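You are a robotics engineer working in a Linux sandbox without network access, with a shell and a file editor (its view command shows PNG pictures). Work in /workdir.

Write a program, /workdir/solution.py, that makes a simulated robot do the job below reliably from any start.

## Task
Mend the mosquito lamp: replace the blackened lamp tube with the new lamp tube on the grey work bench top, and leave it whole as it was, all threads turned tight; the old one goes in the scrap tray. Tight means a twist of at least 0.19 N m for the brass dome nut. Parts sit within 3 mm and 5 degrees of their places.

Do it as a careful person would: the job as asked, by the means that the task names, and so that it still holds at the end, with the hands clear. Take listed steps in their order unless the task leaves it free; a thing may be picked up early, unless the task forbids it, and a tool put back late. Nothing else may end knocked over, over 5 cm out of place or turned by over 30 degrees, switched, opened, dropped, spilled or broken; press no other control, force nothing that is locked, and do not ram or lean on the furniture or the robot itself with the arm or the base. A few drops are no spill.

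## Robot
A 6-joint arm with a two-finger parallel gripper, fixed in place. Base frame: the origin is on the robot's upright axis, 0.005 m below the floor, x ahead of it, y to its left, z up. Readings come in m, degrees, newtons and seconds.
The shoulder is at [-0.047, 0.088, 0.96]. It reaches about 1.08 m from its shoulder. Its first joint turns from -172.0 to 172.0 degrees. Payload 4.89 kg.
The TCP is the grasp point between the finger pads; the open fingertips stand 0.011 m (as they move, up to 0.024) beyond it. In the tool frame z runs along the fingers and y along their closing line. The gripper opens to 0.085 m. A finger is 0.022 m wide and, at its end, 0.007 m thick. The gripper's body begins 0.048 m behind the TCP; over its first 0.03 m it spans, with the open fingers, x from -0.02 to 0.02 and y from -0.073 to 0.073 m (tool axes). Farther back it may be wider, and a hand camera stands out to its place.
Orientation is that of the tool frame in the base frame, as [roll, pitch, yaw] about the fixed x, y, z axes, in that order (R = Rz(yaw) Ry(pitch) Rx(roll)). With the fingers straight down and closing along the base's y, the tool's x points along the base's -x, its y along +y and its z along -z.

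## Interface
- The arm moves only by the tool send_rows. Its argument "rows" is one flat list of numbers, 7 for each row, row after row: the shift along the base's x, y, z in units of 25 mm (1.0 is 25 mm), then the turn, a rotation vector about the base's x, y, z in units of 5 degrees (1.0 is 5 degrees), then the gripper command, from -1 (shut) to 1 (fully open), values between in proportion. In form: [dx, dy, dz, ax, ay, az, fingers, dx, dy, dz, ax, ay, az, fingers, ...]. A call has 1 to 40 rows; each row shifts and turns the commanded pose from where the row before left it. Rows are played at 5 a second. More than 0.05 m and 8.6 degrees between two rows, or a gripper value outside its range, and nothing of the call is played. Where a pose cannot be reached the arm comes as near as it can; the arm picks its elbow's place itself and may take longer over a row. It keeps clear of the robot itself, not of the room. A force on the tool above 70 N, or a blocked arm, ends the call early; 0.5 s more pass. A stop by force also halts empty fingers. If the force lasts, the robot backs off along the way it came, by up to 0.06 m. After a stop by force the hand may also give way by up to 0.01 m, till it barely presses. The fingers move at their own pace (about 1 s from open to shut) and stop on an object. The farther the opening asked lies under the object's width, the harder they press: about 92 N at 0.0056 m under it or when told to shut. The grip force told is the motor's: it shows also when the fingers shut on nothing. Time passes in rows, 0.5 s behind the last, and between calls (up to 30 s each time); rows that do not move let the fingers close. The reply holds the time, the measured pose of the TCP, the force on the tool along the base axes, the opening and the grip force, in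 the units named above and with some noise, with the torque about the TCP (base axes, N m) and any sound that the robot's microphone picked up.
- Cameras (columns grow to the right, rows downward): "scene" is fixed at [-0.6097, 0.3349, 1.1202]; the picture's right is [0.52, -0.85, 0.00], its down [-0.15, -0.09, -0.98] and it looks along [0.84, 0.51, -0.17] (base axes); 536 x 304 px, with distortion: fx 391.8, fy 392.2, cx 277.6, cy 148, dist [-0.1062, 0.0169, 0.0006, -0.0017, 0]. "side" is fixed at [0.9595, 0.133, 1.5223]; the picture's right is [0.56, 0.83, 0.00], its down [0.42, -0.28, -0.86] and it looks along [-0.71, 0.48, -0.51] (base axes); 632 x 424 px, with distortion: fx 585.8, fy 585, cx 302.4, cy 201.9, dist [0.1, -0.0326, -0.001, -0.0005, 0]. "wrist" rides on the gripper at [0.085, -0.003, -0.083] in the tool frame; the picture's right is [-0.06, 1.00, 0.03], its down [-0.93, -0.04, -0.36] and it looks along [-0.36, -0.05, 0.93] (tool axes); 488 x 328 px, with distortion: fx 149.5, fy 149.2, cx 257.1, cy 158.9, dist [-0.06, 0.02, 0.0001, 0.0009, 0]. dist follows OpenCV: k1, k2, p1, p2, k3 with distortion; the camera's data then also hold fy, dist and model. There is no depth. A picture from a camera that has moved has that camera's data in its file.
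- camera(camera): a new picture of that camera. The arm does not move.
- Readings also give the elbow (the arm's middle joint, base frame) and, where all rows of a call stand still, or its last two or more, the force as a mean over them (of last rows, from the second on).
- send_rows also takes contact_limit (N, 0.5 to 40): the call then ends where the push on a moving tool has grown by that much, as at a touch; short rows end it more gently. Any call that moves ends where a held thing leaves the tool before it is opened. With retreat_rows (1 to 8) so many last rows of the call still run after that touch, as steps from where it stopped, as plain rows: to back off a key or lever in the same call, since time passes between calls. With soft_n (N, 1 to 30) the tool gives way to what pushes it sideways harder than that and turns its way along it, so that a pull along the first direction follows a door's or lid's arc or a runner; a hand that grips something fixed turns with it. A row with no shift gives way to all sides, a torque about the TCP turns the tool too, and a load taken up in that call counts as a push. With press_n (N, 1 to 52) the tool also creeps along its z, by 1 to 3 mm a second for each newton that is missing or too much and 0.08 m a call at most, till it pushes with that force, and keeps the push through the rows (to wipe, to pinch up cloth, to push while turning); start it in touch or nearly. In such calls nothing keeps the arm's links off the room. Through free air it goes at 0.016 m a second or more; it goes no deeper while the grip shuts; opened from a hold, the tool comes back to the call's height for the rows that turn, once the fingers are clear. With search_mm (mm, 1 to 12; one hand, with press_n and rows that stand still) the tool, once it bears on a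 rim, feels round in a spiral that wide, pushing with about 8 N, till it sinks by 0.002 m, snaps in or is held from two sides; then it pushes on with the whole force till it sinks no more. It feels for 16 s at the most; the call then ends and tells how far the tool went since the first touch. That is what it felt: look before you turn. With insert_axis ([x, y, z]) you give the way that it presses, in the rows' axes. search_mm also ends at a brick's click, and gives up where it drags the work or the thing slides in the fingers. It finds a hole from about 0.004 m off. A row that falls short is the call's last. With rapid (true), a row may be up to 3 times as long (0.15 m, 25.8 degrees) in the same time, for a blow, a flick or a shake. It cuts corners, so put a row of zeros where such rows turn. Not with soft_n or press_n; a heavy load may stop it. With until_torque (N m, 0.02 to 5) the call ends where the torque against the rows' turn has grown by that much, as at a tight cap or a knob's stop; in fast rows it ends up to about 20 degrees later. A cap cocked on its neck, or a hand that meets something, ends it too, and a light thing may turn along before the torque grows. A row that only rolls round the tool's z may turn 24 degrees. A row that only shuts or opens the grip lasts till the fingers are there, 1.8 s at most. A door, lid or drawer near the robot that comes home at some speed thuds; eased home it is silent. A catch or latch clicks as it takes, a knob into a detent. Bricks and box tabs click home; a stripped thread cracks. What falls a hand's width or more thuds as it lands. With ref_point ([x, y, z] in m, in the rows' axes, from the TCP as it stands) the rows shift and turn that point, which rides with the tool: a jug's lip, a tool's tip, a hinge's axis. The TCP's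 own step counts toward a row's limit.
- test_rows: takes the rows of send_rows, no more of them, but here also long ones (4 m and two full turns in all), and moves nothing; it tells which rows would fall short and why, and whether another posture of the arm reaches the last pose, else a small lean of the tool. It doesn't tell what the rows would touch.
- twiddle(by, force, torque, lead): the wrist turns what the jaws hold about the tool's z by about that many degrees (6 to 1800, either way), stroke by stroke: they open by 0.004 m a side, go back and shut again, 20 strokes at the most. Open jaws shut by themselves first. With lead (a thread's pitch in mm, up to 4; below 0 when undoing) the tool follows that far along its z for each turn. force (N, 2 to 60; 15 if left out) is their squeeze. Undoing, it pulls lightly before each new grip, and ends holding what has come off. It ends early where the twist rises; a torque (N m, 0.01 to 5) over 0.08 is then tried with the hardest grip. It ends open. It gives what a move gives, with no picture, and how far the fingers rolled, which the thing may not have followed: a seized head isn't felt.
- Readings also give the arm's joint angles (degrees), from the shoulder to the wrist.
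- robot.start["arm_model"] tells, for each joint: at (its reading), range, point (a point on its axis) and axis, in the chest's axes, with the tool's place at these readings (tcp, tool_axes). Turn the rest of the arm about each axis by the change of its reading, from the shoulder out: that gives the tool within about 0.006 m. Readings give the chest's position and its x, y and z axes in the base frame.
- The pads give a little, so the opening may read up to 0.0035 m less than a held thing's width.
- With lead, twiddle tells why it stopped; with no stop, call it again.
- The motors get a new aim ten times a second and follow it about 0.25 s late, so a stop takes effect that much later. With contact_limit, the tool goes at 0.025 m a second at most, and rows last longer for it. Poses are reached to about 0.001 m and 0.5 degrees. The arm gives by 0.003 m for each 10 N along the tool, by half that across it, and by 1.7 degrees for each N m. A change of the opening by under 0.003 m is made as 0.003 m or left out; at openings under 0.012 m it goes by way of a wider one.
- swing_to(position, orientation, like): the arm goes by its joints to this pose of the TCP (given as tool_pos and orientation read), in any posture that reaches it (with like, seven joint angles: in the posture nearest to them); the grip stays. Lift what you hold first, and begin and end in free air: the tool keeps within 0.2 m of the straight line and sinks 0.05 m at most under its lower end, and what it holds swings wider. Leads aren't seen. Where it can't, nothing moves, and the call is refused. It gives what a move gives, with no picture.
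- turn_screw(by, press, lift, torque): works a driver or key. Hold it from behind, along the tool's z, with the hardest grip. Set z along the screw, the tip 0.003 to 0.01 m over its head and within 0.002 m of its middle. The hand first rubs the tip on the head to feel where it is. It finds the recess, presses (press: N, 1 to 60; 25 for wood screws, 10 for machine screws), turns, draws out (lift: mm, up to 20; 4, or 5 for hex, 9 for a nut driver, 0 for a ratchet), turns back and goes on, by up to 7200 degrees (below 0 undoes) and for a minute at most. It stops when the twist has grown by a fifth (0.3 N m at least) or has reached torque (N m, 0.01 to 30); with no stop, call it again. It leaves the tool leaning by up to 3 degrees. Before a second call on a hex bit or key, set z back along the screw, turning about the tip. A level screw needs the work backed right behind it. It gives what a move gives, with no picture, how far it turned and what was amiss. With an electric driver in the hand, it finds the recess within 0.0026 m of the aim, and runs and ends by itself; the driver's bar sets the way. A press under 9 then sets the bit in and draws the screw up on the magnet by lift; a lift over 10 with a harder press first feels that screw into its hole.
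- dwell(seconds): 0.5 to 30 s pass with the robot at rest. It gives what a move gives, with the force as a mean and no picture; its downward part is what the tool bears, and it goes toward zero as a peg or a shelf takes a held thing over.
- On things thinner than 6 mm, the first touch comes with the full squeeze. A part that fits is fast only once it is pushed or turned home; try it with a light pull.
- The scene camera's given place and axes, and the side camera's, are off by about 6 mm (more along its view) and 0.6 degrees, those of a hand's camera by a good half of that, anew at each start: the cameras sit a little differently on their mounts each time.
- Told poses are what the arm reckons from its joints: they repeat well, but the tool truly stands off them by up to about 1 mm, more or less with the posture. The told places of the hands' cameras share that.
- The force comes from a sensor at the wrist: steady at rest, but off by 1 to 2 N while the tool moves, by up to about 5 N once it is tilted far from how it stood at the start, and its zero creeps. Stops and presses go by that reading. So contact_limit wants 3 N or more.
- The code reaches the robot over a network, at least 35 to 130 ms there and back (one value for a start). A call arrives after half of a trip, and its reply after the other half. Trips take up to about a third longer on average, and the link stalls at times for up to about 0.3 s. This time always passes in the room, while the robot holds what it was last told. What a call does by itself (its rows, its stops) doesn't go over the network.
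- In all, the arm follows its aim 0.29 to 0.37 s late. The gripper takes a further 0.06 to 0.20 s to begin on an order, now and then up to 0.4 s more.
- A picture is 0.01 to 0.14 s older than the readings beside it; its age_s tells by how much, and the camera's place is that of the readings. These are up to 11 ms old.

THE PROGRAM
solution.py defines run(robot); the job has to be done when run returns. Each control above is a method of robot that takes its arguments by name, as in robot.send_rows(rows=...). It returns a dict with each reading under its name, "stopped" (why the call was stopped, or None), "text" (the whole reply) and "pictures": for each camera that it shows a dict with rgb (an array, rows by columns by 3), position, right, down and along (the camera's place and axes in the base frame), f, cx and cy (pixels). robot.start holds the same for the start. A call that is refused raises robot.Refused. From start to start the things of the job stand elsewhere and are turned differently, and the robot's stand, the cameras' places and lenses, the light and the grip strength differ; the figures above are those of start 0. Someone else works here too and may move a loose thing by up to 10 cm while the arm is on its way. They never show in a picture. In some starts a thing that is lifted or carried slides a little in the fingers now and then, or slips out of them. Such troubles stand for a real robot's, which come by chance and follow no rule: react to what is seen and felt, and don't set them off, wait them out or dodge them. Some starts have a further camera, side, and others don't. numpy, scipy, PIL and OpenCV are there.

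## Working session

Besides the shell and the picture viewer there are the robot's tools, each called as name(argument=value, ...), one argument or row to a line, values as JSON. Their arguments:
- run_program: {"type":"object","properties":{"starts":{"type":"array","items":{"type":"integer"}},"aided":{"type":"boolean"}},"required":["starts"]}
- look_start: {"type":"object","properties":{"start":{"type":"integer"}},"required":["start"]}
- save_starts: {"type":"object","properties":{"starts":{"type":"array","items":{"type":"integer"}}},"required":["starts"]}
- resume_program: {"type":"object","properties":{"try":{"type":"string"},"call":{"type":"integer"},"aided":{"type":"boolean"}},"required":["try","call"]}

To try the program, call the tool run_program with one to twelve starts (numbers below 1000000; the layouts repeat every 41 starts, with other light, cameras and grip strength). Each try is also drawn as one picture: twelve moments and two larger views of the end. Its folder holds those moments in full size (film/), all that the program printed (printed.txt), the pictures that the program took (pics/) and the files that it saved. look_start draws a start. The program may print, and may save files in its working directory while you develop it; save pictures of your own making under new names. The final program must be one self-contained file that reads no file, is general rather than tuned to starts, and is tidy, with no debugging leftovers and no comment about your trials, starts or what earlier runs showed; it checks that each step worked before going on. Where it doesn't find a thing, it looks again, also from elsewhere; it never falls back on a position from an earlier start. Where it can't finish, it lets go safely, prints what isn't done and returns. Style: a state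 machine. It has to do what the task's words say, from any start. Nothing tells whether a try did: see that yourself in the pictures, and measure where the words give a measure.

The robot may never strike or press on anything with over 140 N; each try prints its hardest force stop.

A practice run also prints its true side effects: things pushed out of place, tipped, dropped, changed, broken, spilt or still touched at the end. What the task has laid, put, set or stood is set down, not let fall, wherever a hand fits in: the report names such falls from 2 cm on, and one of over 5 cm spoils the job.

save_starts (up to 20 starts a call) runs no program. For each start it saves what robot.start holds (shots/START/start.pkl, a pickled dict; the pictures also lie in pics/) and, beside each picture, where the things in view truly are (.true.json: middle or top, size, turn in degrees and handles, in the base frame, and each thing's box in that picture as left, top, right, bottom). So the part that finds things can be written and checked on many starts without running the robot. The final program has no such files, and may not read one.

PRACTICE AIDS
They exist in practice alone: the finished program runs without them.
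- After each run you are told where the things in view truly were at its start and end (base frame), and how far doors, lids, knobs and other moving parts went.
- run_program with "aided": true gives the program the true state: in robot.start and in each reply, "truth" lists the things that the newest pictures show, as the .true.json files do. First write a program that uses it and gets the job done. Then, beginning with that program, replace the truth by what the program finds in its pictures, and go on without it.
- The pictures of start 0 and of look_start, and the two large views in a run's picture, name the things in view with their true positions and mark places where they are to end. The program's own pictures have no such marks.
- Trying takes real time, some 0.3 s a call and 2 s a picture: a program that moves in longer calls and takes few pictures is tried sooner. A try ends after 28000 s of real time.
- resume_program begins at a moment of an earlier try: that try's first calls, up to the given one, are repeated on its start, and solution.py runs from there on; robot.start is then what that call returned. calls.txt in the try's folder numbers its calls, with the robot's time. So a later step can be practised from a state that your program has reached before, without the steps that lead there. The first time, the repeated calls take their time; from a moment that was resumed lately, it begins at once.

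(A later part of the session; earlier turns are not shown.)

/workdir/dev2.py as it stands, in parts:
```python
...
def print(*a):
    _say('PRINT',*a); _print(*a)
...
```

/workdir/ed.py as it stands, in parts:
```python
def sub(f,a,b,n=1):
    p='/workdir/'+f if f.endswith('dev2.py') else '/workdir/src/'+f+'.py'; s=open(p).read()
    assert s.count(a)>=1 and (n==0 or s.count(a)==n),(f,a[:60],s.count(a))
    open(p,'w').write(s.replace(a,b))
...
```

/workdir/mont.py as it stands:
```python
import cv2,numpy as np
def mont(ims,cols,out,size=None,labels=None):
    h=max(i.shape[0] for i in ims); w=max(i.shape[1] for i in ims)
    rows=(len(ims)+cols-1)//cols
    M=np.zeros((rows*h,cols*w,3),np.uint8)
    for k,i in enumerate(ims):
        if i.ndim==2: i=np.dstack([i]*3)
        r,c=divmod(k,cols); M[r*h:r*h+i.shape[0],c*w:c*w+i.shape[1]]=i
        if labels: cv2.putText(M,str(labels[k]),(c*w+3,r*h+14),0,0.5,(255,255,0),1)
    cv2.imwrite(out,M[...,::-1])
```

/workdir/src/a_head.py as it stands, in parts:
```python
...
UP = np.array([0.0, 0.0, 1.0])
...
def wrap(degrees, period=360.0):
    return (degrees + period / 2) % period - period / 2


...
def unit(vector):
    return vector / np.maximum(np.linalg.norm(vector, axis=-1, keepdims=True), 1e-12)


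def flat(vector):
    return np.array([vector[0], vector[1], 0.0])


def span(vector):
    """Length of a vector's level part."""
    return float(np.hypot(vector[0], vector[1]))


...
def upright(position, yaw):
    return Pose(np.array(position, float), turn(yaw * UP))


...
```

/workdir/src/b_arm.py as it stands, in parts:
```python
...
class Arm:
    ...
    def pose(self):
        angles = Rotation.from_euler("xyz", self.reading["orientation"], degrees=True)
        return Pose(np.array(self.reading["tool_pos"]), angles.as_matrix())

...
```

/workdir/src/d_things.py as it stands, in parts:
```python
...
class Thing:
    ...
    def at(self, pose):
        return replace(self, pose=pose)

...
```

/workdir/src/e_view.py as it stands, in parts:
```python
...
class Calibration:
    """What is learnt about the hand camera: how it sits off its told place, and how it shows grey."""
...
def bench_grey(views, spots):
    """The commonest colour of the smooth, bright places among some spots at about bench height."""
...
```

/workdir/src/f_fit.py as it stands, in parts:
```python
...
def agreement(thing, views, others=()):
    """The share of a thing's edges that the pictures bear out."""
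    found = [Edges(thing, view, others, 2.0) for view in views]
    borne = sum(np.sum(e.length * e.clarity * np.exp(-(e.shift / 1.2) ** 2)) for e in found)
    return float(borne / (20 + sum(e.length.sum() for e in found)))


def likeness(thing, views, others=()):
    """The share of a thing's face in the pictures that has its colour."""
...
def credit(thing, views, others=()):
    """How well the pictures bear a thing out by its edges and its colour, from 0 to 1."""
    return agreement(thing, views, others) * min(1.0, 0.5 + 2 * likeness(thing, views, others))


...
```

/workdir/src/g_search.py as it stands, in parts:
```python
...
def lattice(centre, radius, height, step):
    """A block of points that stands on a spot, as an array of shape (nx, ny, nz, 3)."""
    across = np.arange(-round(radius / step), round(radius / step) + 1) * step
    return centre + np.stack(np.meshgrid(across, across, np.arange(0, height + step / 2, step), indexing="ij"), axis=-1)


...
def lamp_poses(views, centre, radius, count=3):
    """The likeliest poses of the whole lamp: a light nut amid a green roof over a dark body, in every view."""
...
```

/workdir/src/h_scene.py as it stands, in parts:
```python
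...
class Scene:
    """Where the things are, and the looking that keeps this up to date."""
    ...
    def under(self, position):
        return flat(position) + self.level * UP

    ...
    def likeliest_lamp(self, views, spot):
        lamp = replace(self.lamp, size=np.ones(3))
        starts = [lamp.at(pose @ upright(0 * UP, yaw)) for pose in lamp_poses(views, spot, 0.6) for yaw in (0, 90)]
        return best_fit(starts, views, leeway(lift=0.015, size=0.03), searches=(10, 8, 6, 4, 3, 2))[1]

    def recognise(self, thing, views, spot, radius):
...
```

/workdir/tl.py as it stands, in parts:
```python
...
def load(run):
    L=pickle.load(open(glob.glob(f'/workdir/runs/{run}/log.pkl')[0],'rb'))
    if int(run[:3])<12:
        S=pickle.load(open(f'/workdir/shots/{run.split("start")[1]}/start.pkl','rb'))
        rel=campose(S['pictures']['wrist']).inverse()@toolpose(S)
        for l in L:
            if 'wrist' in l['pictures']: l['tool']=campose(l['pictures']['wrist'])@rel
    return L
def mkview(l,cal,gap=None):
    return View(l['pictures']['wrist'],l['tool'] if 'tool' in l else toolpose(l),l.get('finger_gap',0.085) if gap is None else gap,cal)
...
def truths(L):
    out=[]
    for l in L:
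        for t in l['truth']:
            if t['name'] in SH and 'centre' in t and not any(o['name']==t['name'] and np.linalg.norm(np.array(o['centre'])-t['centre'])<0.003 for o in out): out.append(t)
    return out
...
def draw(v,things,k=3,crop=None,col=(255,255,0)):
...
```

```bash
cd /workdir && cat dev2.py tl.py ov.py d.sh st.py ed.py mk.sh x.sh; cat t14.py
```

```text
# ================================================================ DEV LOGGING
import pickle, traceback, time as _time
_NAMES={'lamp base':'mosquito lamp base','lamp':'mosquito lamp base','cage':'lamp cage','roof':'lamp roof','dome nut':'brass dome nut','new tube':'lamp tube','blackened tube':'blackened lamp tube','scrap tray':'scrap tray'}
_G={'log':[],'txt':[],'truth':[],'job':None}
def _say(*a):
    _G['txt'].append('%6.1f #%d '%(_G['job'].arm.reading['t'],_G['job'].arm.robot.n)+' '.join(str(x) for x in a))
def _f(v,k=1e3): return '['+' '.join('%.1f'%(x*k) for x in v)+']'
def _err(th):
    T=[t for t in _G['truth'] if t['name']==_NAMES.get(th.name) and 'centre' in t]
    if not T or th.pose is None: return ''
    m=_G['job'].scene.base.at(th.pose).middle if th.name=='lamp' else th.middle
    t=min(T,key=lambda t:np.linalg.norm(np.array(t['centre'])-m))
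    return 'ERR%s yaw %.1f tilt %.1f/%s'%(_f(m-t['centre']),wrap(th.pose.yaw-t['yaw'],180) if th.name!='dome nut' else 0,th.pose.tilt,t['tilt'])
class _Robot:
    def __init__(s,r): s.r=r; s.start=r.start; s.Refused=r.Refused; s.n=0
    def camera(s,**k):
        r=s.r.camera(**k); s.n+=1; J=_G['job']; _G['truth']=r.get('truth',[])
        S=J.scene
        _G['log'].append(dict(r,**{x:J.arm.reading[x] for x in ('tool_pos','orientation','finger_gap','t')},tag=_G.get('state'),mount=S.calibration.mount.copy(),grey=S.calibration.grey.copy(),level=S.level,held=J.hand.held and J.hand.held.name,
            belief={t.name:(t.pose.p,t.pose.R,t.size,t in S.mounted) for t in S.others()}))
        return r
    def send_rows(s,**k):
        r=s.r.send_rows(**k); s.n+=1
        snd=[l for l in r['text'].split('\n') if 'sound' in l.lower() or 'heard' in l.lower()]
        if r['stopped'] or snd or np.linalg.norm(r['contact_force'])>20: _say('      stop',(r['stopped'] or '')[:70],r['contact_force'],'z %.4f'%(r['tool_pos'][2]-_G['job'].scene.level),snd or '')
        return r
def _wrap(cls,name,after=None,before=None):
    f=getattr(cls,name) if cls else globals()[name]
    def g(*a,**k):
        if before: before(*a,**k)
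        r=f(*a,**k)
        if after: after(r,*a,**k)
        return r
    g.__name__=name
    if cls: setattr(cls,name,g)
    else: globals()[name]=g
for _n,_v in list(vars(Repair).items()):
    if callable(_v) and _v.__code__.co_argcount==1 and _n not in ('run',):
        _wrap(Repair,_n,before=lambda s,_n=_n:(_G.update(state=_n),_say('STATE',_n)))
_G['cr']=[]
_wrap(None,'agreement',lambda r,th,v,o=():_G['cr'].append([r,None,th]))
_wrap(None,'likeness',lambda r,*a:_G['cr'][-1].__setitem__(1,r))
def _crs(n=4):
    out=[]
    for a,l,t in sorted(_G['cr'],key=lambda c:-c[0]):
        if all(np.linalg.norm(t.middle-o[2].middle)>0.006 or abs(wrap(t.pose.yaw-o[2].pose.yaw,180))>15 for o in out): out.append((a,l,t))
    return ' '.join('%.2f/%.2f@%.0f'%(a,l or 0,1e3*np.linalg.norm(t.middle-out[0][2].middle)) for a,l,t in out[:n])
_clr=lambda *a,**k:_G['cr'].clear()
_wrap(Scene,'recognise',lambda r,s,th,v,*a,**k:_say('  recognise',th.name,'pic',len(_G['log'])-1,len(v),_crs(),_err(r) if r else 'NONE'),_clr)
_conf=Scene.confirm
def _confirm(s,th,*a,**k):
    _G['cr'].clear(); r=None
    try:
        r=_conf(s,th,*a,**k); return r
    finally: _say('  confirm',th.name,'pic',len(_G['log'])-1,'%.2f'%_G['cr'][-1][0],_crs(2),*(('d',_f((r.p-th.pose.p)[:2]),'%.1f'%wrap(r.yaw-th.pose.yaw),_err(th.at(r))) if r else ('FAILED',_err(th))))
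Scene.confirm=_confirm
def _b4(s,*a,**k): _G['cr'].clear(); _G['hold']=s.hold; _G['was']=replace(s.held)
_wrap(Hand,'study',lambda r,s,*a,**k:_say('  study',s.held.name,'pic',len(_G['log'])-1,' '.join('%.2f'%c[0] for c in _G['cr']),_err(_G['was']),'' if np.linalg.norm(s.hold.p-_G['hold'].p)<0.001 and np.linalg.norm(turn_vector(s.hold.R@_G['hold'].R.T))<3 else 'SLID %s %s -> %s'%(_f(s.hold.p-_G['hold'].p),_f(turn_vector(s.hold.R@_G['hold'].R.T),1),_err(s.held))),_b4)
_wrap(Hand,'close_on',lambda r,s,th,w,*a:th.name=='dome nut' and th in s.scene.mounted or _say('  close',th.name,'gap-w %.1f'%((s.arm.gap-w)*1e3),s.arm.squeeze,s.arm.force,'j6 %.0f'%s.arm.reach.posture(s.arm.pose)[1]))
_wrap(Hand,'touch',lambda r,s,*a:_say('    touch',r,s.held and ('bottom %.1f'%((s.held.pose.p[2]-s.scene.level)*1e3)+(' seat '+_f(s.scene.seat(s.held).inverse().apply(s.held.pose.p)) if s.held in s.scene.seats and span(s.held.pose.p-s.scene.base.pose.p)<0.04 else ''))))
_wrap(Wrench,'feel_axis',lambda r,s:_G['ax'].append('%.1f'%(span(s.scene.base.pose.p-_G['b'])*1e3)),lambda s:_G.update(b=s.scene.base.pose.p,ax=_G.get('ax',[])))
for _n in ('undo','run_down','tighten'): _wrap(Wrench,_n,lambda r,s,*a,_n=_n:_say('  wrench',_n,r,'rise %.1f'%(s.rise*1e3),'axis',' '.join(_G.pop('ax',[])),s.arm.force,s.arm.squeeze,_err(s.scene.base)))
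_wrap(Wrench,'steady_twist',lambda r,s:_G.setdefault('ax',[]).append('%.2f/%.0f/%.1f'%(r,s.arm.force[2],(s.arm.pose.p[2]-s.pose(0).p[2])*1e3)))
def _ny(*a):
    T={t['name']:t for t in _G['truth'] if 'centre' in t}
    if 'brass dome nut' in T and 'mosquito lamp base' in T: _say('  nutyaw %.0f'%wrap(T['brass dome nut']['yaw']-T['mosquito lamp base']['yaw']))
_wrap(Wrench,'approach',lambda r,s,t:_G['state']=='tighten_nut' and _ny())
_wrap(Repair,'inspect',lambda r,s:_ny())
_wrap(Arm,'press',lambda r,s,**k:(lambda J:_say('    search' if k else '    press',s.force,_f(J.scene.seat(J.hand.held).inverse().apply((s.pose@J.hand.hold).p))))(_G['job']))
_wrap(Scene,'tray_cover',lambda r,s:_say('  cover %.2f'%r))
_wrap(Wrench,'comes_off',lambda r,s:_say('    comes_off',r))
_wrap(None,'sootiness',lambda r,*a:_say('    soot %.2f'%r))
_wrap(Repair,'measure_lamp',lambda r,s:_say('  lamp',_err(s.scene.base),'scale %.3f'%s.scene.scale,_f(s.scene.calibration.mount[:3]),_f(s.scene.calibration.mount[3:],1)))
_wrap(Repair,'find_lamp',lambda r,s:_say('  found',_crs(),_err(s.scene.base)),_clr)
_print=print
def print(*a):
    _say('PRINT',*a); _print(*a)
def run(robot):
    J=_G['job']=Repair(_Robot(robot))
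    try:
        J.run()
        J.scene.look(); J.arm.robot.camera(camera='scene')
        _say('END',[(t['name'][-6:],t['centre'],t['yaw'],t['tilt']) for t in _G['truth'] if t['name'] in _NAMES.values() and 'centre' in t])
    except BaseException:
        _say(traceback.format_exc()); _print(traceback.format_exc()[-600:])
    finally:
        open('dev.txt','w').write('\n'.join(_G['txt'])+'\n'); pickle.dump(_G['log'],open('log.pkl','wb'))
import pickle,glob,time,sys
from mont import mont
for f in sorted(glob.glob('/workdir/src/*.py')): exec(compile(open(f).read(),f,'exec'))
np.set_printoptions(precision=3,suppress=True,linewidth=170)
def toolpose(l): return Pose(np.array(l['tool_pos']),Rotation.from_euler('xyz',l['orientation'],degrees=True).as_matrix())
def campose(p): return Pose(np.array(p['position']),Rotation.from_matrix(np.column_stack([p['right'],p['down'],p['along']])).as_matrix())
def load(run):
    L=pickle.load(open(glob.glob(f'/workdir/runs/{run}/log.pkl')[0],'rb'))
    if int(run[:3])<12:
        S=pickle.load(open(f'/workdir/shots/{run.split("start")[1]}/start.pkl','rb'))
        rel=campose(S['pictures']['wrist']).inverse()@toolpose(S)
        for l in L:
            if 'wrist' in l['pictures']: l['tool']=campose(l['pictures']['wrist'])@rel
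    return L
def mkview(l,cal,gap=None):
    return View(l['pictures']['wrist'],l['tool'] if 'tool' in l else toolpose(l),l.get('finger_gap',0.085) if gap is None else gap,cal)
WHOLE_LAMP=[Solid(so.corners+h*UP) for S,h in ((BASE,0),(CAGE,BASE_TOP),(ROOF,ROOF_SEAT),(NUT,NUT_SEAT)) for so in S]
SH={'mosquito lamp base':(BASE,'green'),'lamp cage':(CAGE,'dark'),'lamp roof':(ROOF,'green'),'brass dome nut':(NUT,'brass'),'lamp tube':(TUBE,'violet'),'blackened lamp tube':(TUBE,'violet'),'scrap tray':(TRAY,'red')}
def truths(L):
    out=[]
    for l in L:
        for t in l['truth']:
            if t['name'] in SH and 'centre' in t and not any(o['name']==t['name'] and np.linalg.norm(np.array(o['centre'])-t['centre'])<0.003 for o in out): out.append(t)
    return out
def tthing(t,s=1.0):
    return Thing(t['name'],*SH[t['name']],upright([*t['centre'][:2],t['foot_top_z'][0]],t['yaw']),np.ones(3)*s)
def draw(v,things,k=3,crop=None,col=(255,255,0)):
    im=cv2.resize(v.rgb.astype(np.uint8),None,fx=k,fy=k,interpolation=cv2.INTER_CUBIC)
    eye=v.camera.p
    for th in things:
        for so in th.solids:
            P,_,w=so.edges(th.to_own(eye)); P=th.to_world(P)
            if not len(P): continue
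            h=np.any([o.hides(eye,P,-0.0004) for o in things],axis=0)
            for u in v.pixels(P[~h]):
                if np.abs(u).max()<2000: cv2.circle(im,tuple(((u+0.5)*k-0.5).round().astype(int).tolist()),1 if k>2 else 0,col,-1)
    if crop is not None:
        c=np.clip((v.pixels(crop[0])+0.5)*k,0,np.array(im.shape[1::-1])-1)
        im=cv2.getRectSubPix(im,(int(crop[1]*k),int(crop[2]*k)),tuple(c.round().tolist()))
    return im
def calibrated(s):
    L=load(f'007_start{s}'); cal=Calibration(); V=[mkview(l,cal) for l in L]; T=truths(L)
    m,p,yaw,sc=pickle.load(open('/workdir/cal.pkl','rb'))[s]
    b=[t for t in T if t['name']=='mosquito lamp base'][0]
    dz=b['foot_top_z'][0]-p[2]; cal.mount=m.copy(); cal.mount[:3]+=V[5].told.R.T@(dz*UP)
    lamp=Thing('lamp',WHOLE_LAMP,'green',upright(p+dz*UP,yaw),np.ones(3)*(sc+0.003))
    tube=tthing([t for t in T if t['name']=='lamp tube' and span(np.array(t['centre'])-p)>0.06][0],sc+0.006)
    tr=[t for l in L for t in l['truth'] if t['name']=='scrap tray' and 'top' in t][0]
    tray=Thing('tray',TRAY,'red',upright(flat(tr['top'])+lamp.pose.p[2]*UP,tr['yaw']),np.array([(tr['size'][0]+0.01)/0.13,(tr['size'][1]+0.01)/0.089,1]))
    return V,cal,lamp,tube,tray
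def mapim(B,c,k=3):
    n=131; h=np.zeros((n,n)); ij=lambda P:tuple(np.clip(((P-c)[:,:2]/0.008).round().astype(int)+65,0,n-1).T)
    np.maximum.at(h,ij(B.clutter),B.clutter[:,2]-c[2]+0.008)
    im=cv2.applyColorMap((h*900).clip(0,255).astype(np.uint8),cv2.COLORMAP_JET)[...,::-1].copy(); im[h==0]=120; im[ij(B.spots)]=255
    return cv2.resize(im.transpose(1,0,2)[:,::-1],None,fx=k,fy=k,interpolation=0)
NAMES={'lamp base':'mosquito lamp base','cage':'lamp cage','roof':'lamp roof','dome nut':'brass dome nut','new tube':'lamp tube','sound tube':'lamp tube','blackened tube':'blackened lamp tube','scrap tray':'scrap tray'}
def view(l): return mkview(l,Calibration(l['mount'].copy(),l['grey'].copy()))
def beliefs(l):
    S=Scene(None); out={}
    for t in S.parts+[S.tray]:
        if t.name in l['belief']:
            p,R,size,m=l['belief'][t.name]; t.pose=Pose(p,R); t.size=size; out[t.name]=t
    return out
def truth_of(l,th):
    T=[t for t in l.get('truth',[]) if t['name']==NAMES[th.name] and 'centre' in t]
    return min(T,key=lambda t:np.linalg.norm(np.array(t['centre'])-th.middle)) if T else None
# ov.py "RUN:idx,idx RUN:idx" [thing|-] [w h k] [nodraw]
from tl import *
ims=[];lab=[]
name=sys.argv[2] if len(sys.argv)>2 else '-'
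w,h,k=map(float,sys.argv[3:6]) if len(sys.argv)>5 else (100,100,4)
for spec in sys.argv[1].split():
    run,idx=spec.split(':'); L=load(run)
    for i in eval('['+idx+']'):
        l=L[i]; v=view(l); B=beliefs(l)
        ims.append(draw(v,[] if len(sys.argv)>6 else list(B.values()),k,None if name=='-' else (B[name].middle,w,h),col=(0,255,255))); lab.append(run.split('start')[1]+':%d'%i)
mont(ims,max(1,min(len(ims),int(1650//ims[0].shape[1]))),'v/a.png',labels=lab)
#!/bin/sh
# d.sh RUN [grep -v pattern]
cut -c1-190 runs/$1/dev.txt | sed 's/the force on the tool changed by as much as was.*//; s/stopped in row/r/' | grep -v "${2:-XXXX}"
# summary of runs: st.py GLOB
import sys,glob,re,pickle,numpy as np
for r in sorted(glob.glob('/workdir/runs/'+sys.argv[1]),key=lambda r:(r[:18],int(r.split('start')[1]))):
    T=open(r+'/dev.txt').read().split('\n'); st=None; pr={}; ex=[]
    for l in T:
        if ' STATE ' in l: st=l.split()[-1]; pr.setdefault(st,[]).append(0)
        if 'touch' in l and 'seat' in l: pr[st][-1]+=1
        if '   search' in l: ex.append('s:'+st[4:])
        if 'SLID' in l: ex.append('slid:'+l.split('study ')[1].split(' pic')[0].split()[-1]+l.split('SLID ')[1].split(' [')[0].replace(' ',','))
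        if 'wrench tighten' in l: ex.append('T='+l.split('tighten')[1].split()[0][0])
        if 'nutyaw' in l: ex.append('('+l.split('nutyaw')[1].strip()+')')
        if ' cover' in l: ex.append('c'+l.split()[-1])
        if 'PRINT' in l and 'mended' not in l: ex.append('<'+l.split('PRINT ')[1][:60]+'>')
        if 'heard' in l: ex.append(l.split('heard:')[1].strip(" ']")+'@'+st)
        if 'Traceback' in l: ex.append('CRASH')
    print(r.split('/')[-1],' '.join(k.replace('fit_','')+str(v).replace(' ','') for k,v in pr.items() if sum(v)>1 or len(v)>1),' '.join(ex))
    if len(sys.argv)>2:
        last={}; prev=None
        for i,l in enumerate(pickle.load(open(r+'/log.pkl','rb'))):
            b=[t for t in l.get('truth',[]) if t['name']=='mosquito lamp base']
            for t in l.get('truth',[]):
                if 'centre' not in t or t['name'] in('thumb nut',) or 'pump' in t['name']: continue
                c=np.array(t['centre']); n=t['name']
                if n=='lamp tube' and (not b or np.linalg.norm(c-b[0]['centre'])<0.04): continue
                if n in last and np.linalg.norm(last[n]-c)>0.015 and not l['held'] and not prev: print('   moved',n,i,l['tag'],(c-last[n]).round(3))
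                last[n]=c
            prev=l['held']
def sub(f,a,b,n=1):
    p='/workdir/'+f if f.endswith('dev2.py') else '/workdir/src/'+f+'.py'; s=open(p).read()
    assert s.count(a)>=1 and (n==0 or s.count(a)==n),(f,a[:60],s.count(a))
    open(p,'w').write(s.replace(a,b))
def cut(f,a,b,new):
    p='/workdir/'+f if f.endswith('dev2.py') else '/workdir/src/'+f+'.py'; s=open(p).read()
    i=s.index(a); j=s.index(b,i+1) if b else len(s)
    open(p,'w').write(s[:i]+new+s[j:])
#!/bin/sh
cd /workdir; if [ "$1" = final ]; then cat src/*.py > solution.py; else cat src/*.py dev2.py > solution.py; fi; python -c "import solution" && wc -l solution.py
#!/bin/sh
cd /workdir; python - <<P
import pickle,glob
S=pickle.load(open('shots/0/start.pkl','rb'))
m=pickle.dumps({k:S[k] for k in ('arm_model','chest position')})
open('solution.py','w').write(''.join(open(f).read() for f in sorted(glob.glob('src/*.py')))+open('xhead.py').read().replace('MODELBYTES',repr(m))+open('$1').read())
P
python -c "import solution"
from tl import *; import tl
for r in sorted(glob.glob('runs/01[234]_*'))[int(sys.argv[1])::2]:
    L=load(r[5:]); n=4 if r[5:8]=='014' else 3
    cal=Calibration(); V=[mkview(l,cal) for l in L[:n]]; S=Scene(None)
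    mid=S.under(0.76*unit(flat(np.mean([l['tool_pos'] for l in L[:n]],0))))
    cal.grey=bench_grey(V,lattice(mid,0.55,0,0.01).reshape(-1,3))
    t=[t for t in truths(L[:12]) if t['name']=='mosquito lamp base'][0]
    _p=peaks; sc=[]
    def pk(s,a):
        o=_p(s,a); sc.extend(s[c] for c in o[:3]); return o
    tl.peaks=pk; t0=time.time(); sp=[p.p for p in lamp_poses(V,mid,0.6)]; tl.peaks=_p
    lamp=S.likeliest_lamp(V,mid)
    print(r[5:],np.round([span(s-t['centre'])*1e3 for s in sp]),np.round(np.log(sc),1),'fit',round(span(lamp.pose.p-t['centre'])*1e3),round(wrap(lamp.pose.yaw-t['yaw'],180)),round(credit(lamp,V),2),round(time.time()-t0,1),flush=True)
```

```bash
cd /workdir && ./d.sh 029_start30 | sed -n '/STATE fit_new_tube/,$p' | head -40; for r in 029_start22 029_start23 029_start26 029_start27; do echo == $r; ./d.sh $r | sed -n '/STATE fit_new_tube/,/STATE fit_cage/p' | head -12; done
```

```text
 424.6 #182 STATE fit_new_tube
 433.4 #186   recognise new tube pic 37 2 0.53/0.74@0 0.43/0.75@3 0.43/0.59@3 0.39/0.00@284 ERR[0.0 0.5 0.3] yaw 1.3 tilt 0.0/0
 446.2 #189   confirm new tube pic 38 0.63 0.63/0.80@0 0.47/0.56@7 d [0.8 0.4] 0.0 ERR[0.8 1.0 0.3] yaw 1.4 tilt 0.0/0
 455.7 #193   close new tube gap-w -0.0 34.5 [-0.31  0.77 -0.23] j6 -134
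 468.5 #197   study new tube pic 39 0.14 0.46 0.42 0.43 0.49 0.21 0.12 0.47 ERR[2.5 -5.4 -0.8] yaw 0.0 tilt 0.3/5 SLID [-21.4 0.9 12.7] [0.0 -10.2 -1.4] -> ERR[-1.8 0.8 -20.9] yaw 1.4 tilt 1
 483.9 #199     touch False bottom -15.7
 483.9 #199 PRINT fit_new_tube: the new tube did not come to rest on the bench
 483.9 #199 STATE recover
 497.1 #204   study new tube pic 40 0.08 0.27 0.20 0.24 0.25 0.24 0.19 0.15 ERR[-2.3 -0.8 -21.2] yaw 0.9 tilt 0.5/5 SLID [0.5 0.2 2.7] [-0.0 0.2 -0.2] -> ERR[-3.9 -1.1 -23.3] yaw 1.1 tilt 0.
 513.1 #206     touch False bottom -14.2
 513.1 #206 PRINT fit_new_tube: the new tube did not come to rest on the bench
 513.1 #206 STATE recover
 526.0 #211   study new tube pic 41 0.16 0.17 0.18 0.17 0.18 0.17 0.16 0.08 ERR[-2.9 2.0 -23.5] yaw 1.1 tilt 0.3/5 
 542.1 #213     touch False bottom -15.8
 542.1 #213 PRINT fit_new_tube: the new tube did not come to rest on the bench
 542.1 #213 STATE recover
 559.0 #219   study new tube pic 42 0.40 0.47 0.48 0.43 0.46 0.51 0.51 0.49 ERR[2.9 -0.9 -23.0] yaw 1.9 tilt 0.1/5 SLID [-13.2 1.1 18.5] [-0.0 -0.5 -0.7] -> ERR[1.1 -0.9 -45.6] yaw 2.5 tilt 
 574.1 #221     touch False bottom -14.7
 574.1 #221 PRINT fit_new_tube: the new tube did not come to rest on the bench
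 574.1 #221 STATE recover
 588.7 #226   study new tube pic 43 0.00 0.17 0.15 0.12 0.12 0.11 0.11 0.14 ERR[-3.3 3.6 -46.2] yaw 2.1 tilt 4.4/9 SLID [5.0 1.6 3.2] [-0.0 2.6 -1.5] -> ERR[-7.3 3.7 -46.5] yaw 3.3 tilt 5.5/
 604.6 #228     touch False bottom -16.2
 604.6 #228 PRINT fit_new_tube: the new tube did not come to rest on the bench
 604.6 #228 STATE recover
 615.1 #233   study new tube pic 44 0.12 0.12 0.11 0.11 0.10 0.10 0.11 0.10 ERR[-4.3 3.0 -46.8] yaw 3.1 tilt 0.8/7 
 631.0 #235     touch False bottom -15.7
 631.0 #235 PRINT fit_new_tube: the new tube did not come to rest on the bench
 631.0 #235 STATE give_up
 631.0 #235 PRINT Not done: the new tube is not on the lamp; the cage is not on the lamp; the roof is not on the lamp; the dome nut is not on the lamp; the dome nut is not tightened
 631.0 #236       stop r 18: 
 640.1 #240 END [('p base', [0.129, 0.748, 0.823], 18.0, 0), ('p tube', [-0.026, 0.884, 0.793], 74.0, 0), ('p tube', [0.109, 0.742, 0.812], 18.0, 0), ('p cage', [0.057, 0.852, 0.8], 45.0, 0)
== 029_start22
 452.3 #198 STATE fit_new_tube
 460.7 #202   recognise new tube pic 37 2 0.67/0.88@0 0.46/0.58@6 0.43/0.70@4 0.34/0.00@183 ERR[-0.4 -0.3 0.7] yaw 1.2 tilt 0.0/0
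 468.6 #205   confirm new tube pic 38 0.74 0.74/0.93@0 0.23/0.35@7 d [0.4 0.6] -1.4 ERR[-0.0 0.3 0.7] yaw -0.2 tilt 0.0/0
 481.0 #211   close new tube gap-w 0.0 39.7 [ 0.64  0.25 -1.37] j6 23
 492.1 #215   study new tube pic 39 0.73 0.77 0.76 0.72 0.51 0.50 0.49 0.47 ERR[0.2 0.2 0.6] yaw -0.2 tilt 0.1/0 
 500.3 #217       stop r 22: 
 505.4 #217     touch True bottom -0.2
 510.4 #220   confirm new tube pic 40 0.66 0.66/0.88@0 0.38/0.29@8 d [0.0 -0.4] 0.7 ERR[-0.1 0.8 0.7] yaw 0.6 tilt 0.0/0
 518.9 #224   recognise new tube pic 42 2 0.69/0.86@0 0.49/0.63@6 0.48/0.70@4 0.48/0.48@148 ERR[0.1 0.6 0.7] yaw 0.9 tilt 0.0/0
 526.8 #227   confirm new tube pic 43 0.73 0.73/0.93@0 d [0.1 -0.1] -0.5 ERR[0.1 0.5 0.7] yaw 0.4 tilt 0.0/0
 535.9 #231   close new tube gap-w -0.4 23.1 [ 0.47  0.29 -0.81] j6 88
 548.2 #235   study new tube pic 44 0.76 0.77 0.77 0.69 0.51 0.52 0.52 0.50 ERR[0.0 0.1 0.3] yaw 0.6 tilt 0.2/0 
== 029_start23
 650.0 #292 STATE fit_new_tube
 657.4 #296   recognise new tube pic 77 2 0.50/0.86@0 0.34/0.68@3 0.30/0.65@4 0.30/0.57@8 ERR[0.4 0.6 0.4] yaw 1.8 tilt 0.0/0
 666.4 #299   confirm new tube pic 78 0.57 0.57/0.92@0 d [-0.3 -0.2] -0.8 ERR[0.1 0.4 0.4] yaw 1.0 tilt 0.0/0
 675.5 #303   close new tube gap-w -0.2 27.7 [-0.37 -0.2   0.47] j6 46
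 685.5 #307   study new tube pic 79 0.57 0.59 0.55 0.55 0.37 0.34 0.33 0.32 ERR[-0.0 -0.3 0.6] yaw 1.8 tilt 0.2/0 
 693.7 #309       stop r 23: 
 698.9 #309     touch True bottom -0.3
 703.3 #312   confirm new tube pic 80 0.56 0.56/0.90@0 0.45/0.78@7 d [-0.3 0.3] 0.2 ERR[0.1 0.6 0.4] yaw -0.2 tilt 0.0/0
 710.7 #316   recognise new tube pic 82 2 0.57/0.75@0 0.37/0.67@3 0.37/0.03@109 0.37/0.51@7 ERR[0.6 0.8 0.4] yaw 0.8 tilt 0.0/0
 719.4 #319   confirm new tube pic 83 0.60 0.60/0.92@0 d [-0.3 0.0] 0.2 ERR[0.3 0.8 0.4] yaw 1.0 tilt 0.0/0
 731.9 #326   close new tube gap-w -0.2 27.2 [-0.45 -0.19  0.53] j6 36
 743.2 #330   study new tube pic 84 0.61 0.62 0.62 0.50 0.43 0.44 0.47 0.47 ERR[0.7 0.3 0.4] yaw 8.2 tilt 0.1/0 SLID [-0.0 0.0 0.0] [0.0 -0.0 8.1] -> ERR[0.7 0.3 0.4] yaw 0.1 tilt 0.1/0
== 029_start26
 448.7 #197 STATE fit_new_tube
 457.9 #201   recognise new tube pic 37 2 0.50/0.81@0 0.48/0.81@9 0.44/0.75@6 0.41/0.85@1 ERR[0.1 0.1 -0.4] yaw 0.2 tilt 0.0/0
 466.8 #204   confirm new tube pic 38 0.63 0.63/0.86@0 0.35/0.38@11 d [0.8 0.3] 0.0 ERR[0.8 0.4 -0.4] yaw 0.2 tilt 0.0/0
 479.8 #211   close new tube gap-w 0.0 18.9 [-1.24  0.03  0.37] j6 -8
 490.9 #215   study new tube pic 39 0.63 0.64 0.62 0.57 0.47 0.45 0.45 0.43 ERR[-0.6 1.2 0.1] yaw 0.1 tilt 0.2/0 
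 499.1 #217       stop r 23: 
 504.3 #217     touch True bottom 0.0
 508.9 #220   confirm new tube pic 40 0.62 0.62/0.66@0 0.45/0.57@9 d [-0.1 0.1] 0.3 ERR[-0.7 0.5 -0.4] yaw -1.1 tilt 0.0/0
 517.8 #224   recognise new tube pic 42 2 0.55/0.73@0 0.44/0.51@7 0.38/0.65@2 0.32/0.00@110 ERR[-0.4 0.1 -0.4] yaw 2.3 tilt 0.0/0
 525.4 #227   confirm new tube pic 43 0.57 0.57/0.91@0 d [0.4 -0.7] -1.2 ERR[-0.1 -0.6 -0.4] yaw 1.1 tilt 0.0/0
 538.6 #234   close new tube gap-w 0.0 24.2 [-0.72 -0.18  0.38] j6 82
 551.1 #238   study new tube pic 44 0.63 0.66 0.65 0.56 0.42 0.40 0.38 0.38 ERR[0.3 0.5 -0.4] yaw 1.0 tilt 1.9/2 
== 029_start27
 490.2 #220 STATE fit_new_tube
 498.7 #224   recognise new tube pic 37 2 0.67/0.73@0 0.50/0.64@7 0.47/0.77@7 0.43/0.71@1 ERR[-0.1 0.1 0.7] yaw -0.6 tilt 0.0/0
 507.5 #227   confirm new tube pic 38 0.73 0.73/0.90@0 d [0.4 0.0] 0.1 ERR[0.4 0.1 0.7] yaw -0.5 tilt 0.0/0
 516.8 #231   close new tube gap-w -0.2 18.4 [0.45 0.28 0.8 ] j6 -4
 527.7 #235   study new tube pic 39 0.62 0.63 0.57 0.57 0.34 0.32 0.32 0.30 ERR[0.6 0.6 -0.1] yaw -0.9 tilt 0.3/0 
 536.0 #237       stop r 23: 
 541.2 #237     touch True bottom -0.2
 545.5 #240   confirm new tube pic 40 0.62 0.62/0.74@0 d [-0.2 0.2] -0.1 ERR[0.3 0.2 0.7] yaw 0.1 tilt 0.0/0
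 552.8 #244   recognise new tube pic 42 2 0.64/0.71@0 0.44/0.66@1 0.43/0.58@5 0.27/0.01@116 ERR[-0.0 0.2 0.7] yaw 1.0 tilt 0.0/0
 562.2 #247   confirm new tube pic 43 0.68 0.68/0.84@0 d [0.3 0.1] -0.3 ERR[0.3 0.3 0.7] yaw 0.6 tilt 0.0/0
 574.3 #253   close new tube gap-w -0.2 17.2 [ 0.06 -0.07  0.46] j6 61
 586.4 #257   study new tube pic 44 0.74 0.76 0.76 0.46 0.46 0.47 0.46 0.46 ERR[0.9 0.4 0.2] yaw 1.5 tilt 0.2/0 
```

```bash
cd /workdir && python ov.py "029_start23:0,1,2,3" - 0 0 1.6 nodraw
```

```text
(no output)
```

View /workdir/v/a.png

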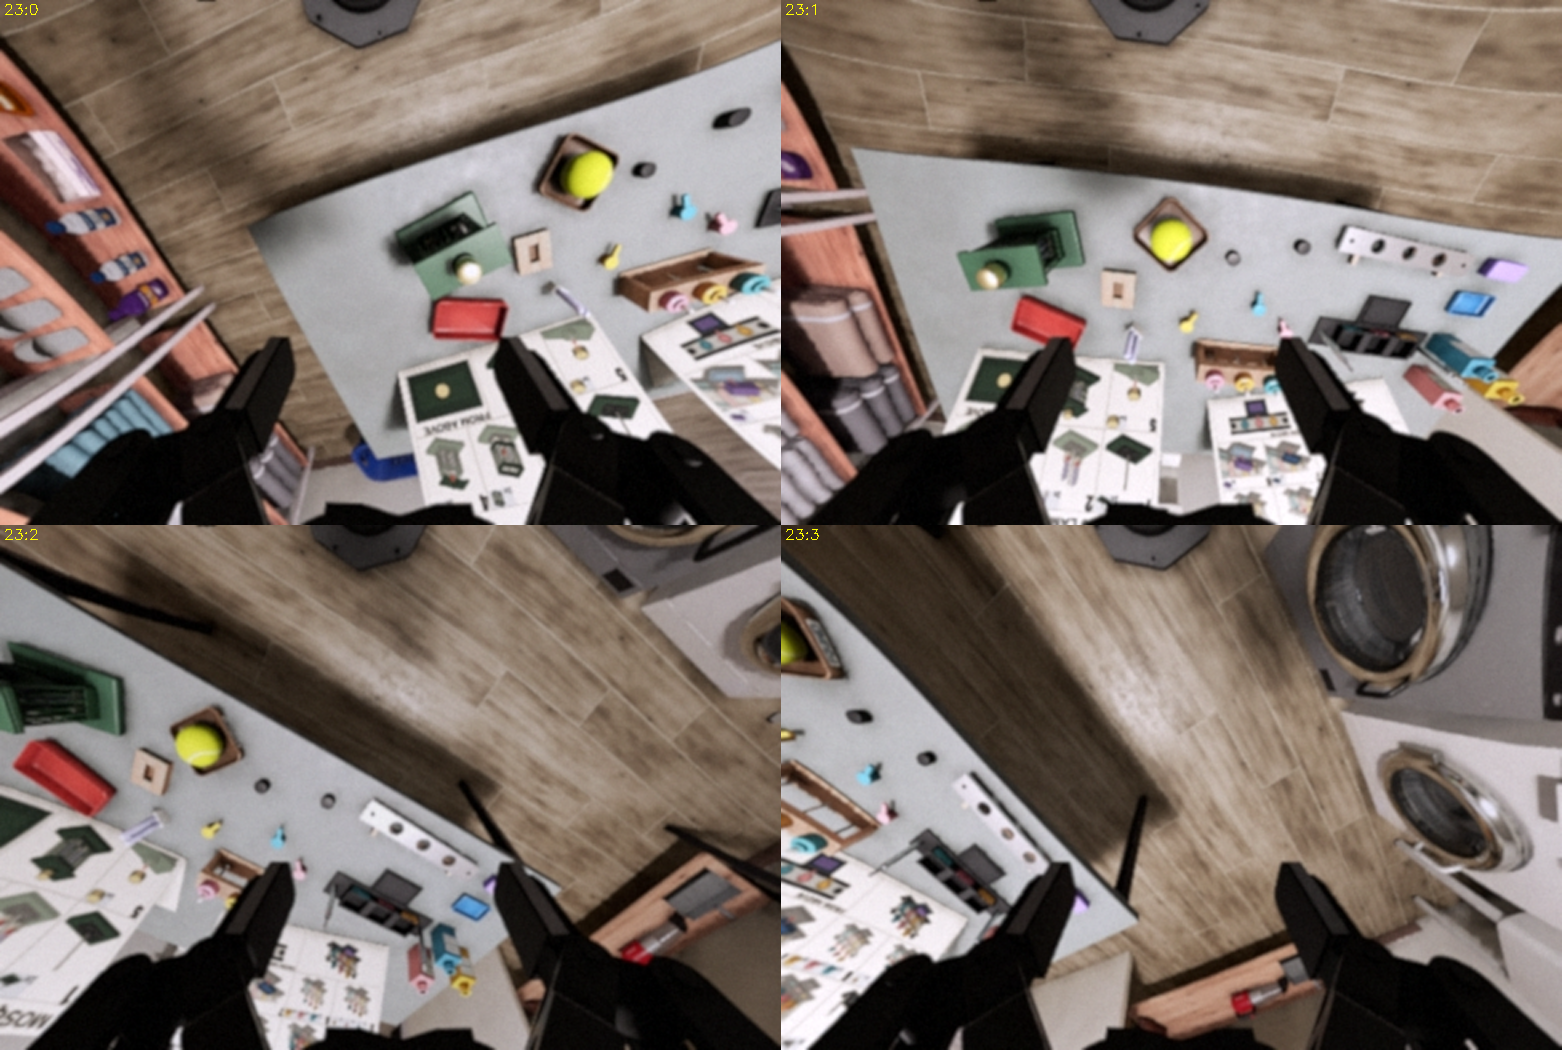

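```bash
cd /workdir && cat > t30.py <<'E'
from tl import *; import tl
L=load('029_start23')
print([ (i,np.round(l['tool_pos'],2).tolist(), l['grey'].round(3).tolist()) for i,l in enumerate(L[:52]) if i%3==0 or i<5])
cal=Calibration(); V=[mkview(l,cal) for l in L[:4]]; S=Scene(None)
mid=S.under(0.76*unit(flat(np.mean([l['tool_pos'] for l in L[:4]],0))))
cal.grey=bench_grey(V,lattice(mid,0.55,0,0.01).reshape(-1,3)); print(cal.grey,mid)
t=[t for t in truths(L[:12]) if t['name']=='mosquito lamp base'][0]; print(t['centre'])
_p=peaks; sc=[]
def pk(s,a):
    o=_p(s,a); sc.extend(s[c] for c in o[:3]); print('max',s.max()); return o
tl.peaks=pk
print([p.p for p in lamp_poses(V,mid,0.6)],sc)
cal.grey=L[60]['grey']; print(cal.grey)
print([p.p for p in lamp_poses(V,mid,0.6)],sc)
E
python t30.py
```

```text
[(0, [0.51, 0.48, 1.12], [1.0, 1.0, 1.0]), (1, [0.27, 0.64, 1.12], [1.0, 1.0, 1.0]), (2, [-0.01, 0.7, 1.12], [1.0, 1.0, 1.0]), (3, [-0.3, 0.63, 1.12], [1.0, 1.0, 1.0]), (4, [0.42, 0.48, 1.06], [0.995, 0.991, 1.015]), (6, [0.39, 0.76, 1.06], [0.995, 0.991, 1.015]), (9, [0.6, 0.38, 1.06], [0.995, 0.991, 1.015]), (12, [0.4, 0.76, 1.06], [0.995, 0.991, 1.015]), (15, [0.6, 0.38, 1.06], [0.995, 0.991, 1.015]), (18, [0.4, 0.76, 1.06], [0.995, 0.991, 1.015]), (21, [0.6, 0.38, 1.06], [0.995, 0.991, 1.015]), (24, [-0.48, 0.49, 1.12], [1.017, 0.981, 1.002]), (27, [-0.49, 0.49, 1.12], [1.017, 0.981, 1.002]), (30, [-0.51, 0.61, 1.06], [1.017, 0.981, 1.002]), (33, [-0.51, 0.61, 1.06], [1.017, 0.981, 1.002]), (36, [-0.51, 0.6, 1.06], [1.017, 0.981, 1.002]), (39, [-0.53, 0.58, 1.06], [1.017, 0.981, 1.002]), (42, [0.66, 0.23, 1.12], [1.017, 0.981, 1.002]), (45, [0.28, 0.62, 1.06], [1.0, 0.994, 1.007]), (48, [0.7, 0.53, 1.06], [1.0, 0.994, 1.007]), (51, [0.5, 0.58, 0.96], [1.0, 0.994, 1.007])]
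[0.995 0.991 1.014] [0.144 0.746 0.74 ]
[0.502, 0.582, 0.825]
max 31.718794
[array([0.494, 0.581, 0.74 ]), array([0.019, 0.396, 0.74 ]), array([-0.006,  0.406,  0.74 ])] [np.float32(31.718794), np.float32(1.0363194), np.float32(1.0361401)]
[0.996 0.991 1.013]
max 31.760046
[array([0.494, 0.581, 0.74 ]), array([0.019, 0.396, 0.74 ]), array([-0.006,  0.406,  0.74 ])] [np.float32(31.718794), np.float32(1.0363194), np.float32(1.0361401), np.float32(31.760046), np.float32(1.0363419), np.float32(1.0361544)]
```

```bash
cd /workdir && cat > t30.py <<'E'
from tl import *; import tl
L=load('029_start23')
cal=Calibration(); V=[mkview(l,cal) for l in L[:52]]; S=Scene(None)
cal.grey=L[4]['grey']
t=[t for t in truths(L[:12]) if t['name']=='mosquito lamp base'][0]; print(t)
mid=S.under(np.array([0.144,0.746,0]))
lamp=S.likeliest_lamp(V[:4],mid); print(lamp.pose.p,lamp.pose.yaw,lamp.size,credit(lamp,V[:4]))
ims=[]
for a in (4,10,16):
    VV=V[a:a+6]+V[:4]
    l2=S.likeliest_lamp(VV,S.under(lamp.middle)); print(l2 and (l2.pose.p,l2.pose.yaw,l2.size,agreement(l2,VV),likeness(l2,VV),[round(agreement(l2,[v]),2) for v in VV]))
print(L[60]['mount'])
mont([draw(v,[l2],4,(l2.middle,80,80),col=(0,255,255)) for v in VV],5,'v/a.png')
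E
python t30.py; ./d.sh 029_start23 | head
```

```text
{'name': 'mosquito lamp base', 'centre': [0.502, 0.582, 0.825], 'size': [0.143, 0.099, 0.161], 'yaw': -25.0, 'tilt': 0, 'foot_top_z': [0.744, 0.906]}
[0.482 0.604 0.756] -165.9983997069127 [0.961 0.961 0.961] 0.3264842910904119
(array([0.499, 0.579, 0.742]), -148.93560822468402, array([0.941, 0.941, 0.941]), 0.2822044346688333, 0.7174589037895203, [0.3, 0.3, 0.27, 0.18, 0.24, 0.32, 0.27, 0.3, 0.28, 0.0])
(array([0.499, 0.579, 0.742]), -148.86849090742328, array([0.941, 0.941, 0.941]), 0.2774649103532159, 0.716239869594574, [0.32, 0.29, 0.25, 0.17, 0.24, 0.32, 0.27, 0.3, 0.29, 0.0])
(array([0.499, 0.579, 0.741]), -148.8938922579077, array([0.944, 0.944, 0.944]), 0.2825580169852942, 0.7196459770202637, [0.31, 0.3, 0.28, 0.18, 0.23, 0.32, 0.27, 0.3, 0.28, 0.0])
[ 0.002  0.001  0.005 -0.45  -0.12  -0.042]
   0.0 #0 STATE find_lamp
 216.8 #102   found 0.69/0.83@0 0.59/0.00@1528 0.51/0.00@1500 0.50/0.00@1493 ERR[-4.2 -3.9 5.3] yaw -0.1 tilt 0.0/0
 216.8 #102 STATE measure_lamp
 249.3 #112   confirm lamp base pic 54 0.61 0.61/0.72@0 0.33/0.76@31 d [-0.0 -0.2] 0.0 ERR[-0.3 0.7 4.2] yaw -0.3 tilt 0.0/0
 252.0 #114       stop r 31: 
 258.9 #114     touch True None
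 260.2 #115   lamp ERR[-0.2 0.9 0.3] yaw -0.4 tilt 0.0/0 scale 1.016 [1.7 1.3 4.8] [-0.4 -0.1 -0.0]
 260.2 #115 STATE survey_bench
 268.5 #119   recognise scrap tray pic 56 2 0.84/0.94@0 0.50/0.74@24 0.48/0.69@28 0.44/0.57@18 ERR[-0.2 -1.5 -0.3] yaw -0.3 tilt 0.0/0
 278.1 #123   recognise new tube pic 58 2 0.52/0.84@0 0.35/0.65@3 0.33/0.67@4 0.27/0.57@6 ERR[-0.1 0.5 0.4] yaw -0.7 tilt 0.0/0
```

View /workdir/v/a.png

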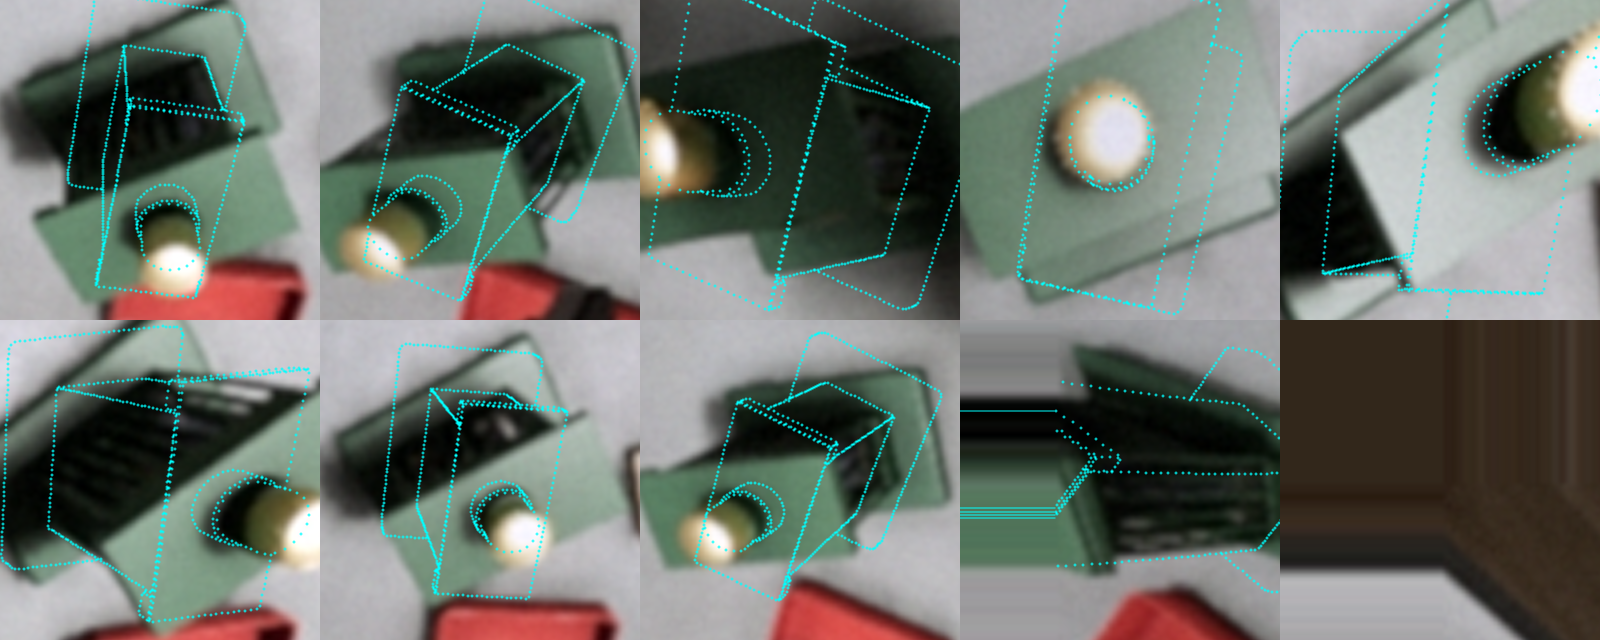

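```bash
cd /workdir && python - <<'E'
from ed import *
sub('h_scene','''        starts = [lamp.at(pose @ upright(0 * UP, yaw)) for pose in lamp_poses(views, spot, 0.6) for yaw in (0, 90)]
''','''        starts = [lamp.at(pose @ upright(0 * UP, yaw))
                  for pose in lamp_poses(views, spot, 0.6) for yaw in range(0, 180, 30)]
''')
E
cat > t14b.py <<'E'
from tl import *; import tl
seen=set()
R=[]
for r in sorted(glob.glob('runs/0[12]*_*'),reverse=True):
    if int(r[5:8])<14 or not glob.glob(r+'/log.pkl'): continue
    s=r.split('start')[1]
    if s in seen: continue
    seen.add(s); R.append(r)
for r in R[int(sys.argv[1])::2]:
    L=load(r[5:])
    if len(L)<12 or L[0].get('tag')!='find_lamp': continue
    cal=Calibration(); V=[mkview(l,cal) for l in L[:10]]; S=Scene(None)
    mid=S.under(0.76*unit(flat(np.mean([l['tool_pos'] for l in L[:4]],0))))
    cal.grey=bench_grey(V[:4],lattice(mid,0.55,0,0.01).reshape(-1,3))
    t=[t for t in truths(L[:12]) if t['name']=='mosquito lamp base'][0]
    t0=time.time()
    lamp=S.likeliest_lamp(V[:4],mid); l2=S.likeliest_lamp(V,S.under(lamp.middle))
    print(r[5:],*[(round(span(l.pose.p-t['centre'])*1e3),round(wrap(l.pose.yaw-t['yaw'],180)),round(credit(l,v),2)) for l,v in ((lamp,V[:4]),(l2,V))],round(time.time()-t0),flush=True)
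E
(OMP_NUM_THREADS=1 timeout 560 python t14b.py 0 > /tmp/a0 2>&1 & OMP_NUM_THREADS=1 timeout 560 python t14b.py 1 > /tmp/a1 2>&1; wait); cat /tmp/a0 /tmp/a1
```

```text
029_start30 (5, 1, 0.72) (4, 1, 0.68) 18
029_start28 (3, 0, 0.76) (3, 0, 0.78) 19
029_start26 (7, 0, 0.72) (6, 0, 0.72) 20
029_start24 (5, 0, 0.79) (5, 0, 0.72) 18
029_start22 (4, 1, 0.7) (4, 0, 0.71) 18
029_start20 (2, 0, 0.77) (2, 0, 0.72) 20
024_start53 (3, 0, 0.78) (3, 0, 0.77) 19
024_start44 (11, 1, 0.65) (8, 1, 0.64) 20
024_start41 (3, 0, 0.8) (2, 0, 0.73) 18
022_start59 (6, -1, 0.57) (6, 0, 0.55) 17
022_start56 (9, 1, 0.6) (8, 0, 0.65) 22
022_start54 (7, -1, 0.75) (6, -1, 0.71) 19
022_start51 (5, 0, 0.76) (4, 0, 0.72) 20
016_start48 (1, 0, 0.75) (1, 0, 0.75) 18
016_start46 (4, 0, 0.81) (4, 0, 0.79) 19
016_start43 (6, 1, 0.75) (6, 1, 0.69) 19
015_start9 (7, 0, 0.63) (5, 0, 0.61) 18
015_start3 (6, 0, 0.79) (5, 1, 0.78) 20
015_start16 (342, -62, 0.3) (5, 0, 0.53) 18
015_start13 (5, -1, 0.62) (4, 0, 0.63) 18
015_start1 (4, 0, 0.8) (3, 0, 0.79) 18
014_start15 (1, 0, 0.78) (3, 0, 0.68) 21
029_start29 (3, 1, 0.7) (3, 1, 0.7) 18
029_start27 (6, 0, 0.81) (5, 0, 0.72) 18
029_start25 (5, 0, 0.75) (6, 0, 0.7) 17
029_start23 (7, 0, 0.72) (6, 0, 0.64) 17
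029_start21 (9, 1, 0.72) (7, 1, 0.66) 18
028_start57 (2, 0, 0.74) (2, 0, 0.76) 18
024_start50 (1, 0, 0.75) (1, 0, 0.77) 20
024_start42 (4, 0, 0.8) (4, 0, 0.81) 18
022_start60 (4, -1, 0.68) (4, 0, 0.67) 18
022_start58 (5, 0, 0.77) (5, 0, 0.74) 17
022_start55 (6, -1, 0.75) (5, -1, 0.75) 20
022_start52 (3, -1, 0.83) (2, -1, 0.79) 20
016_start49 (6, 0, 0.74) (5, 0, 0.68) 21
016_start47 (5, 0, 0.8) (5, 0, 0.71) 20
016_start45 (4, 1, 0.69) (4, 0, 0.71) 19
016_start17 (6, 0, 0.75) (4, 0, 0.72) 18
015_start5 (3, 1, 0.75) (2, 0, 0.76) 20
015_start19 (303, -10, 0.31) (5, 0, 0.69) 20
015_start14 (4, 0, 0.78) (5, 0, 0.73) 19
015_start10 (3, -1, 0.6) (4, 0, 0.65) 19
014_start2 (2, 0, 0.75) (2, 0, 0.75) 20
014_start12 (5, 1, 0.56) (5, 1, 0.57) 18
```

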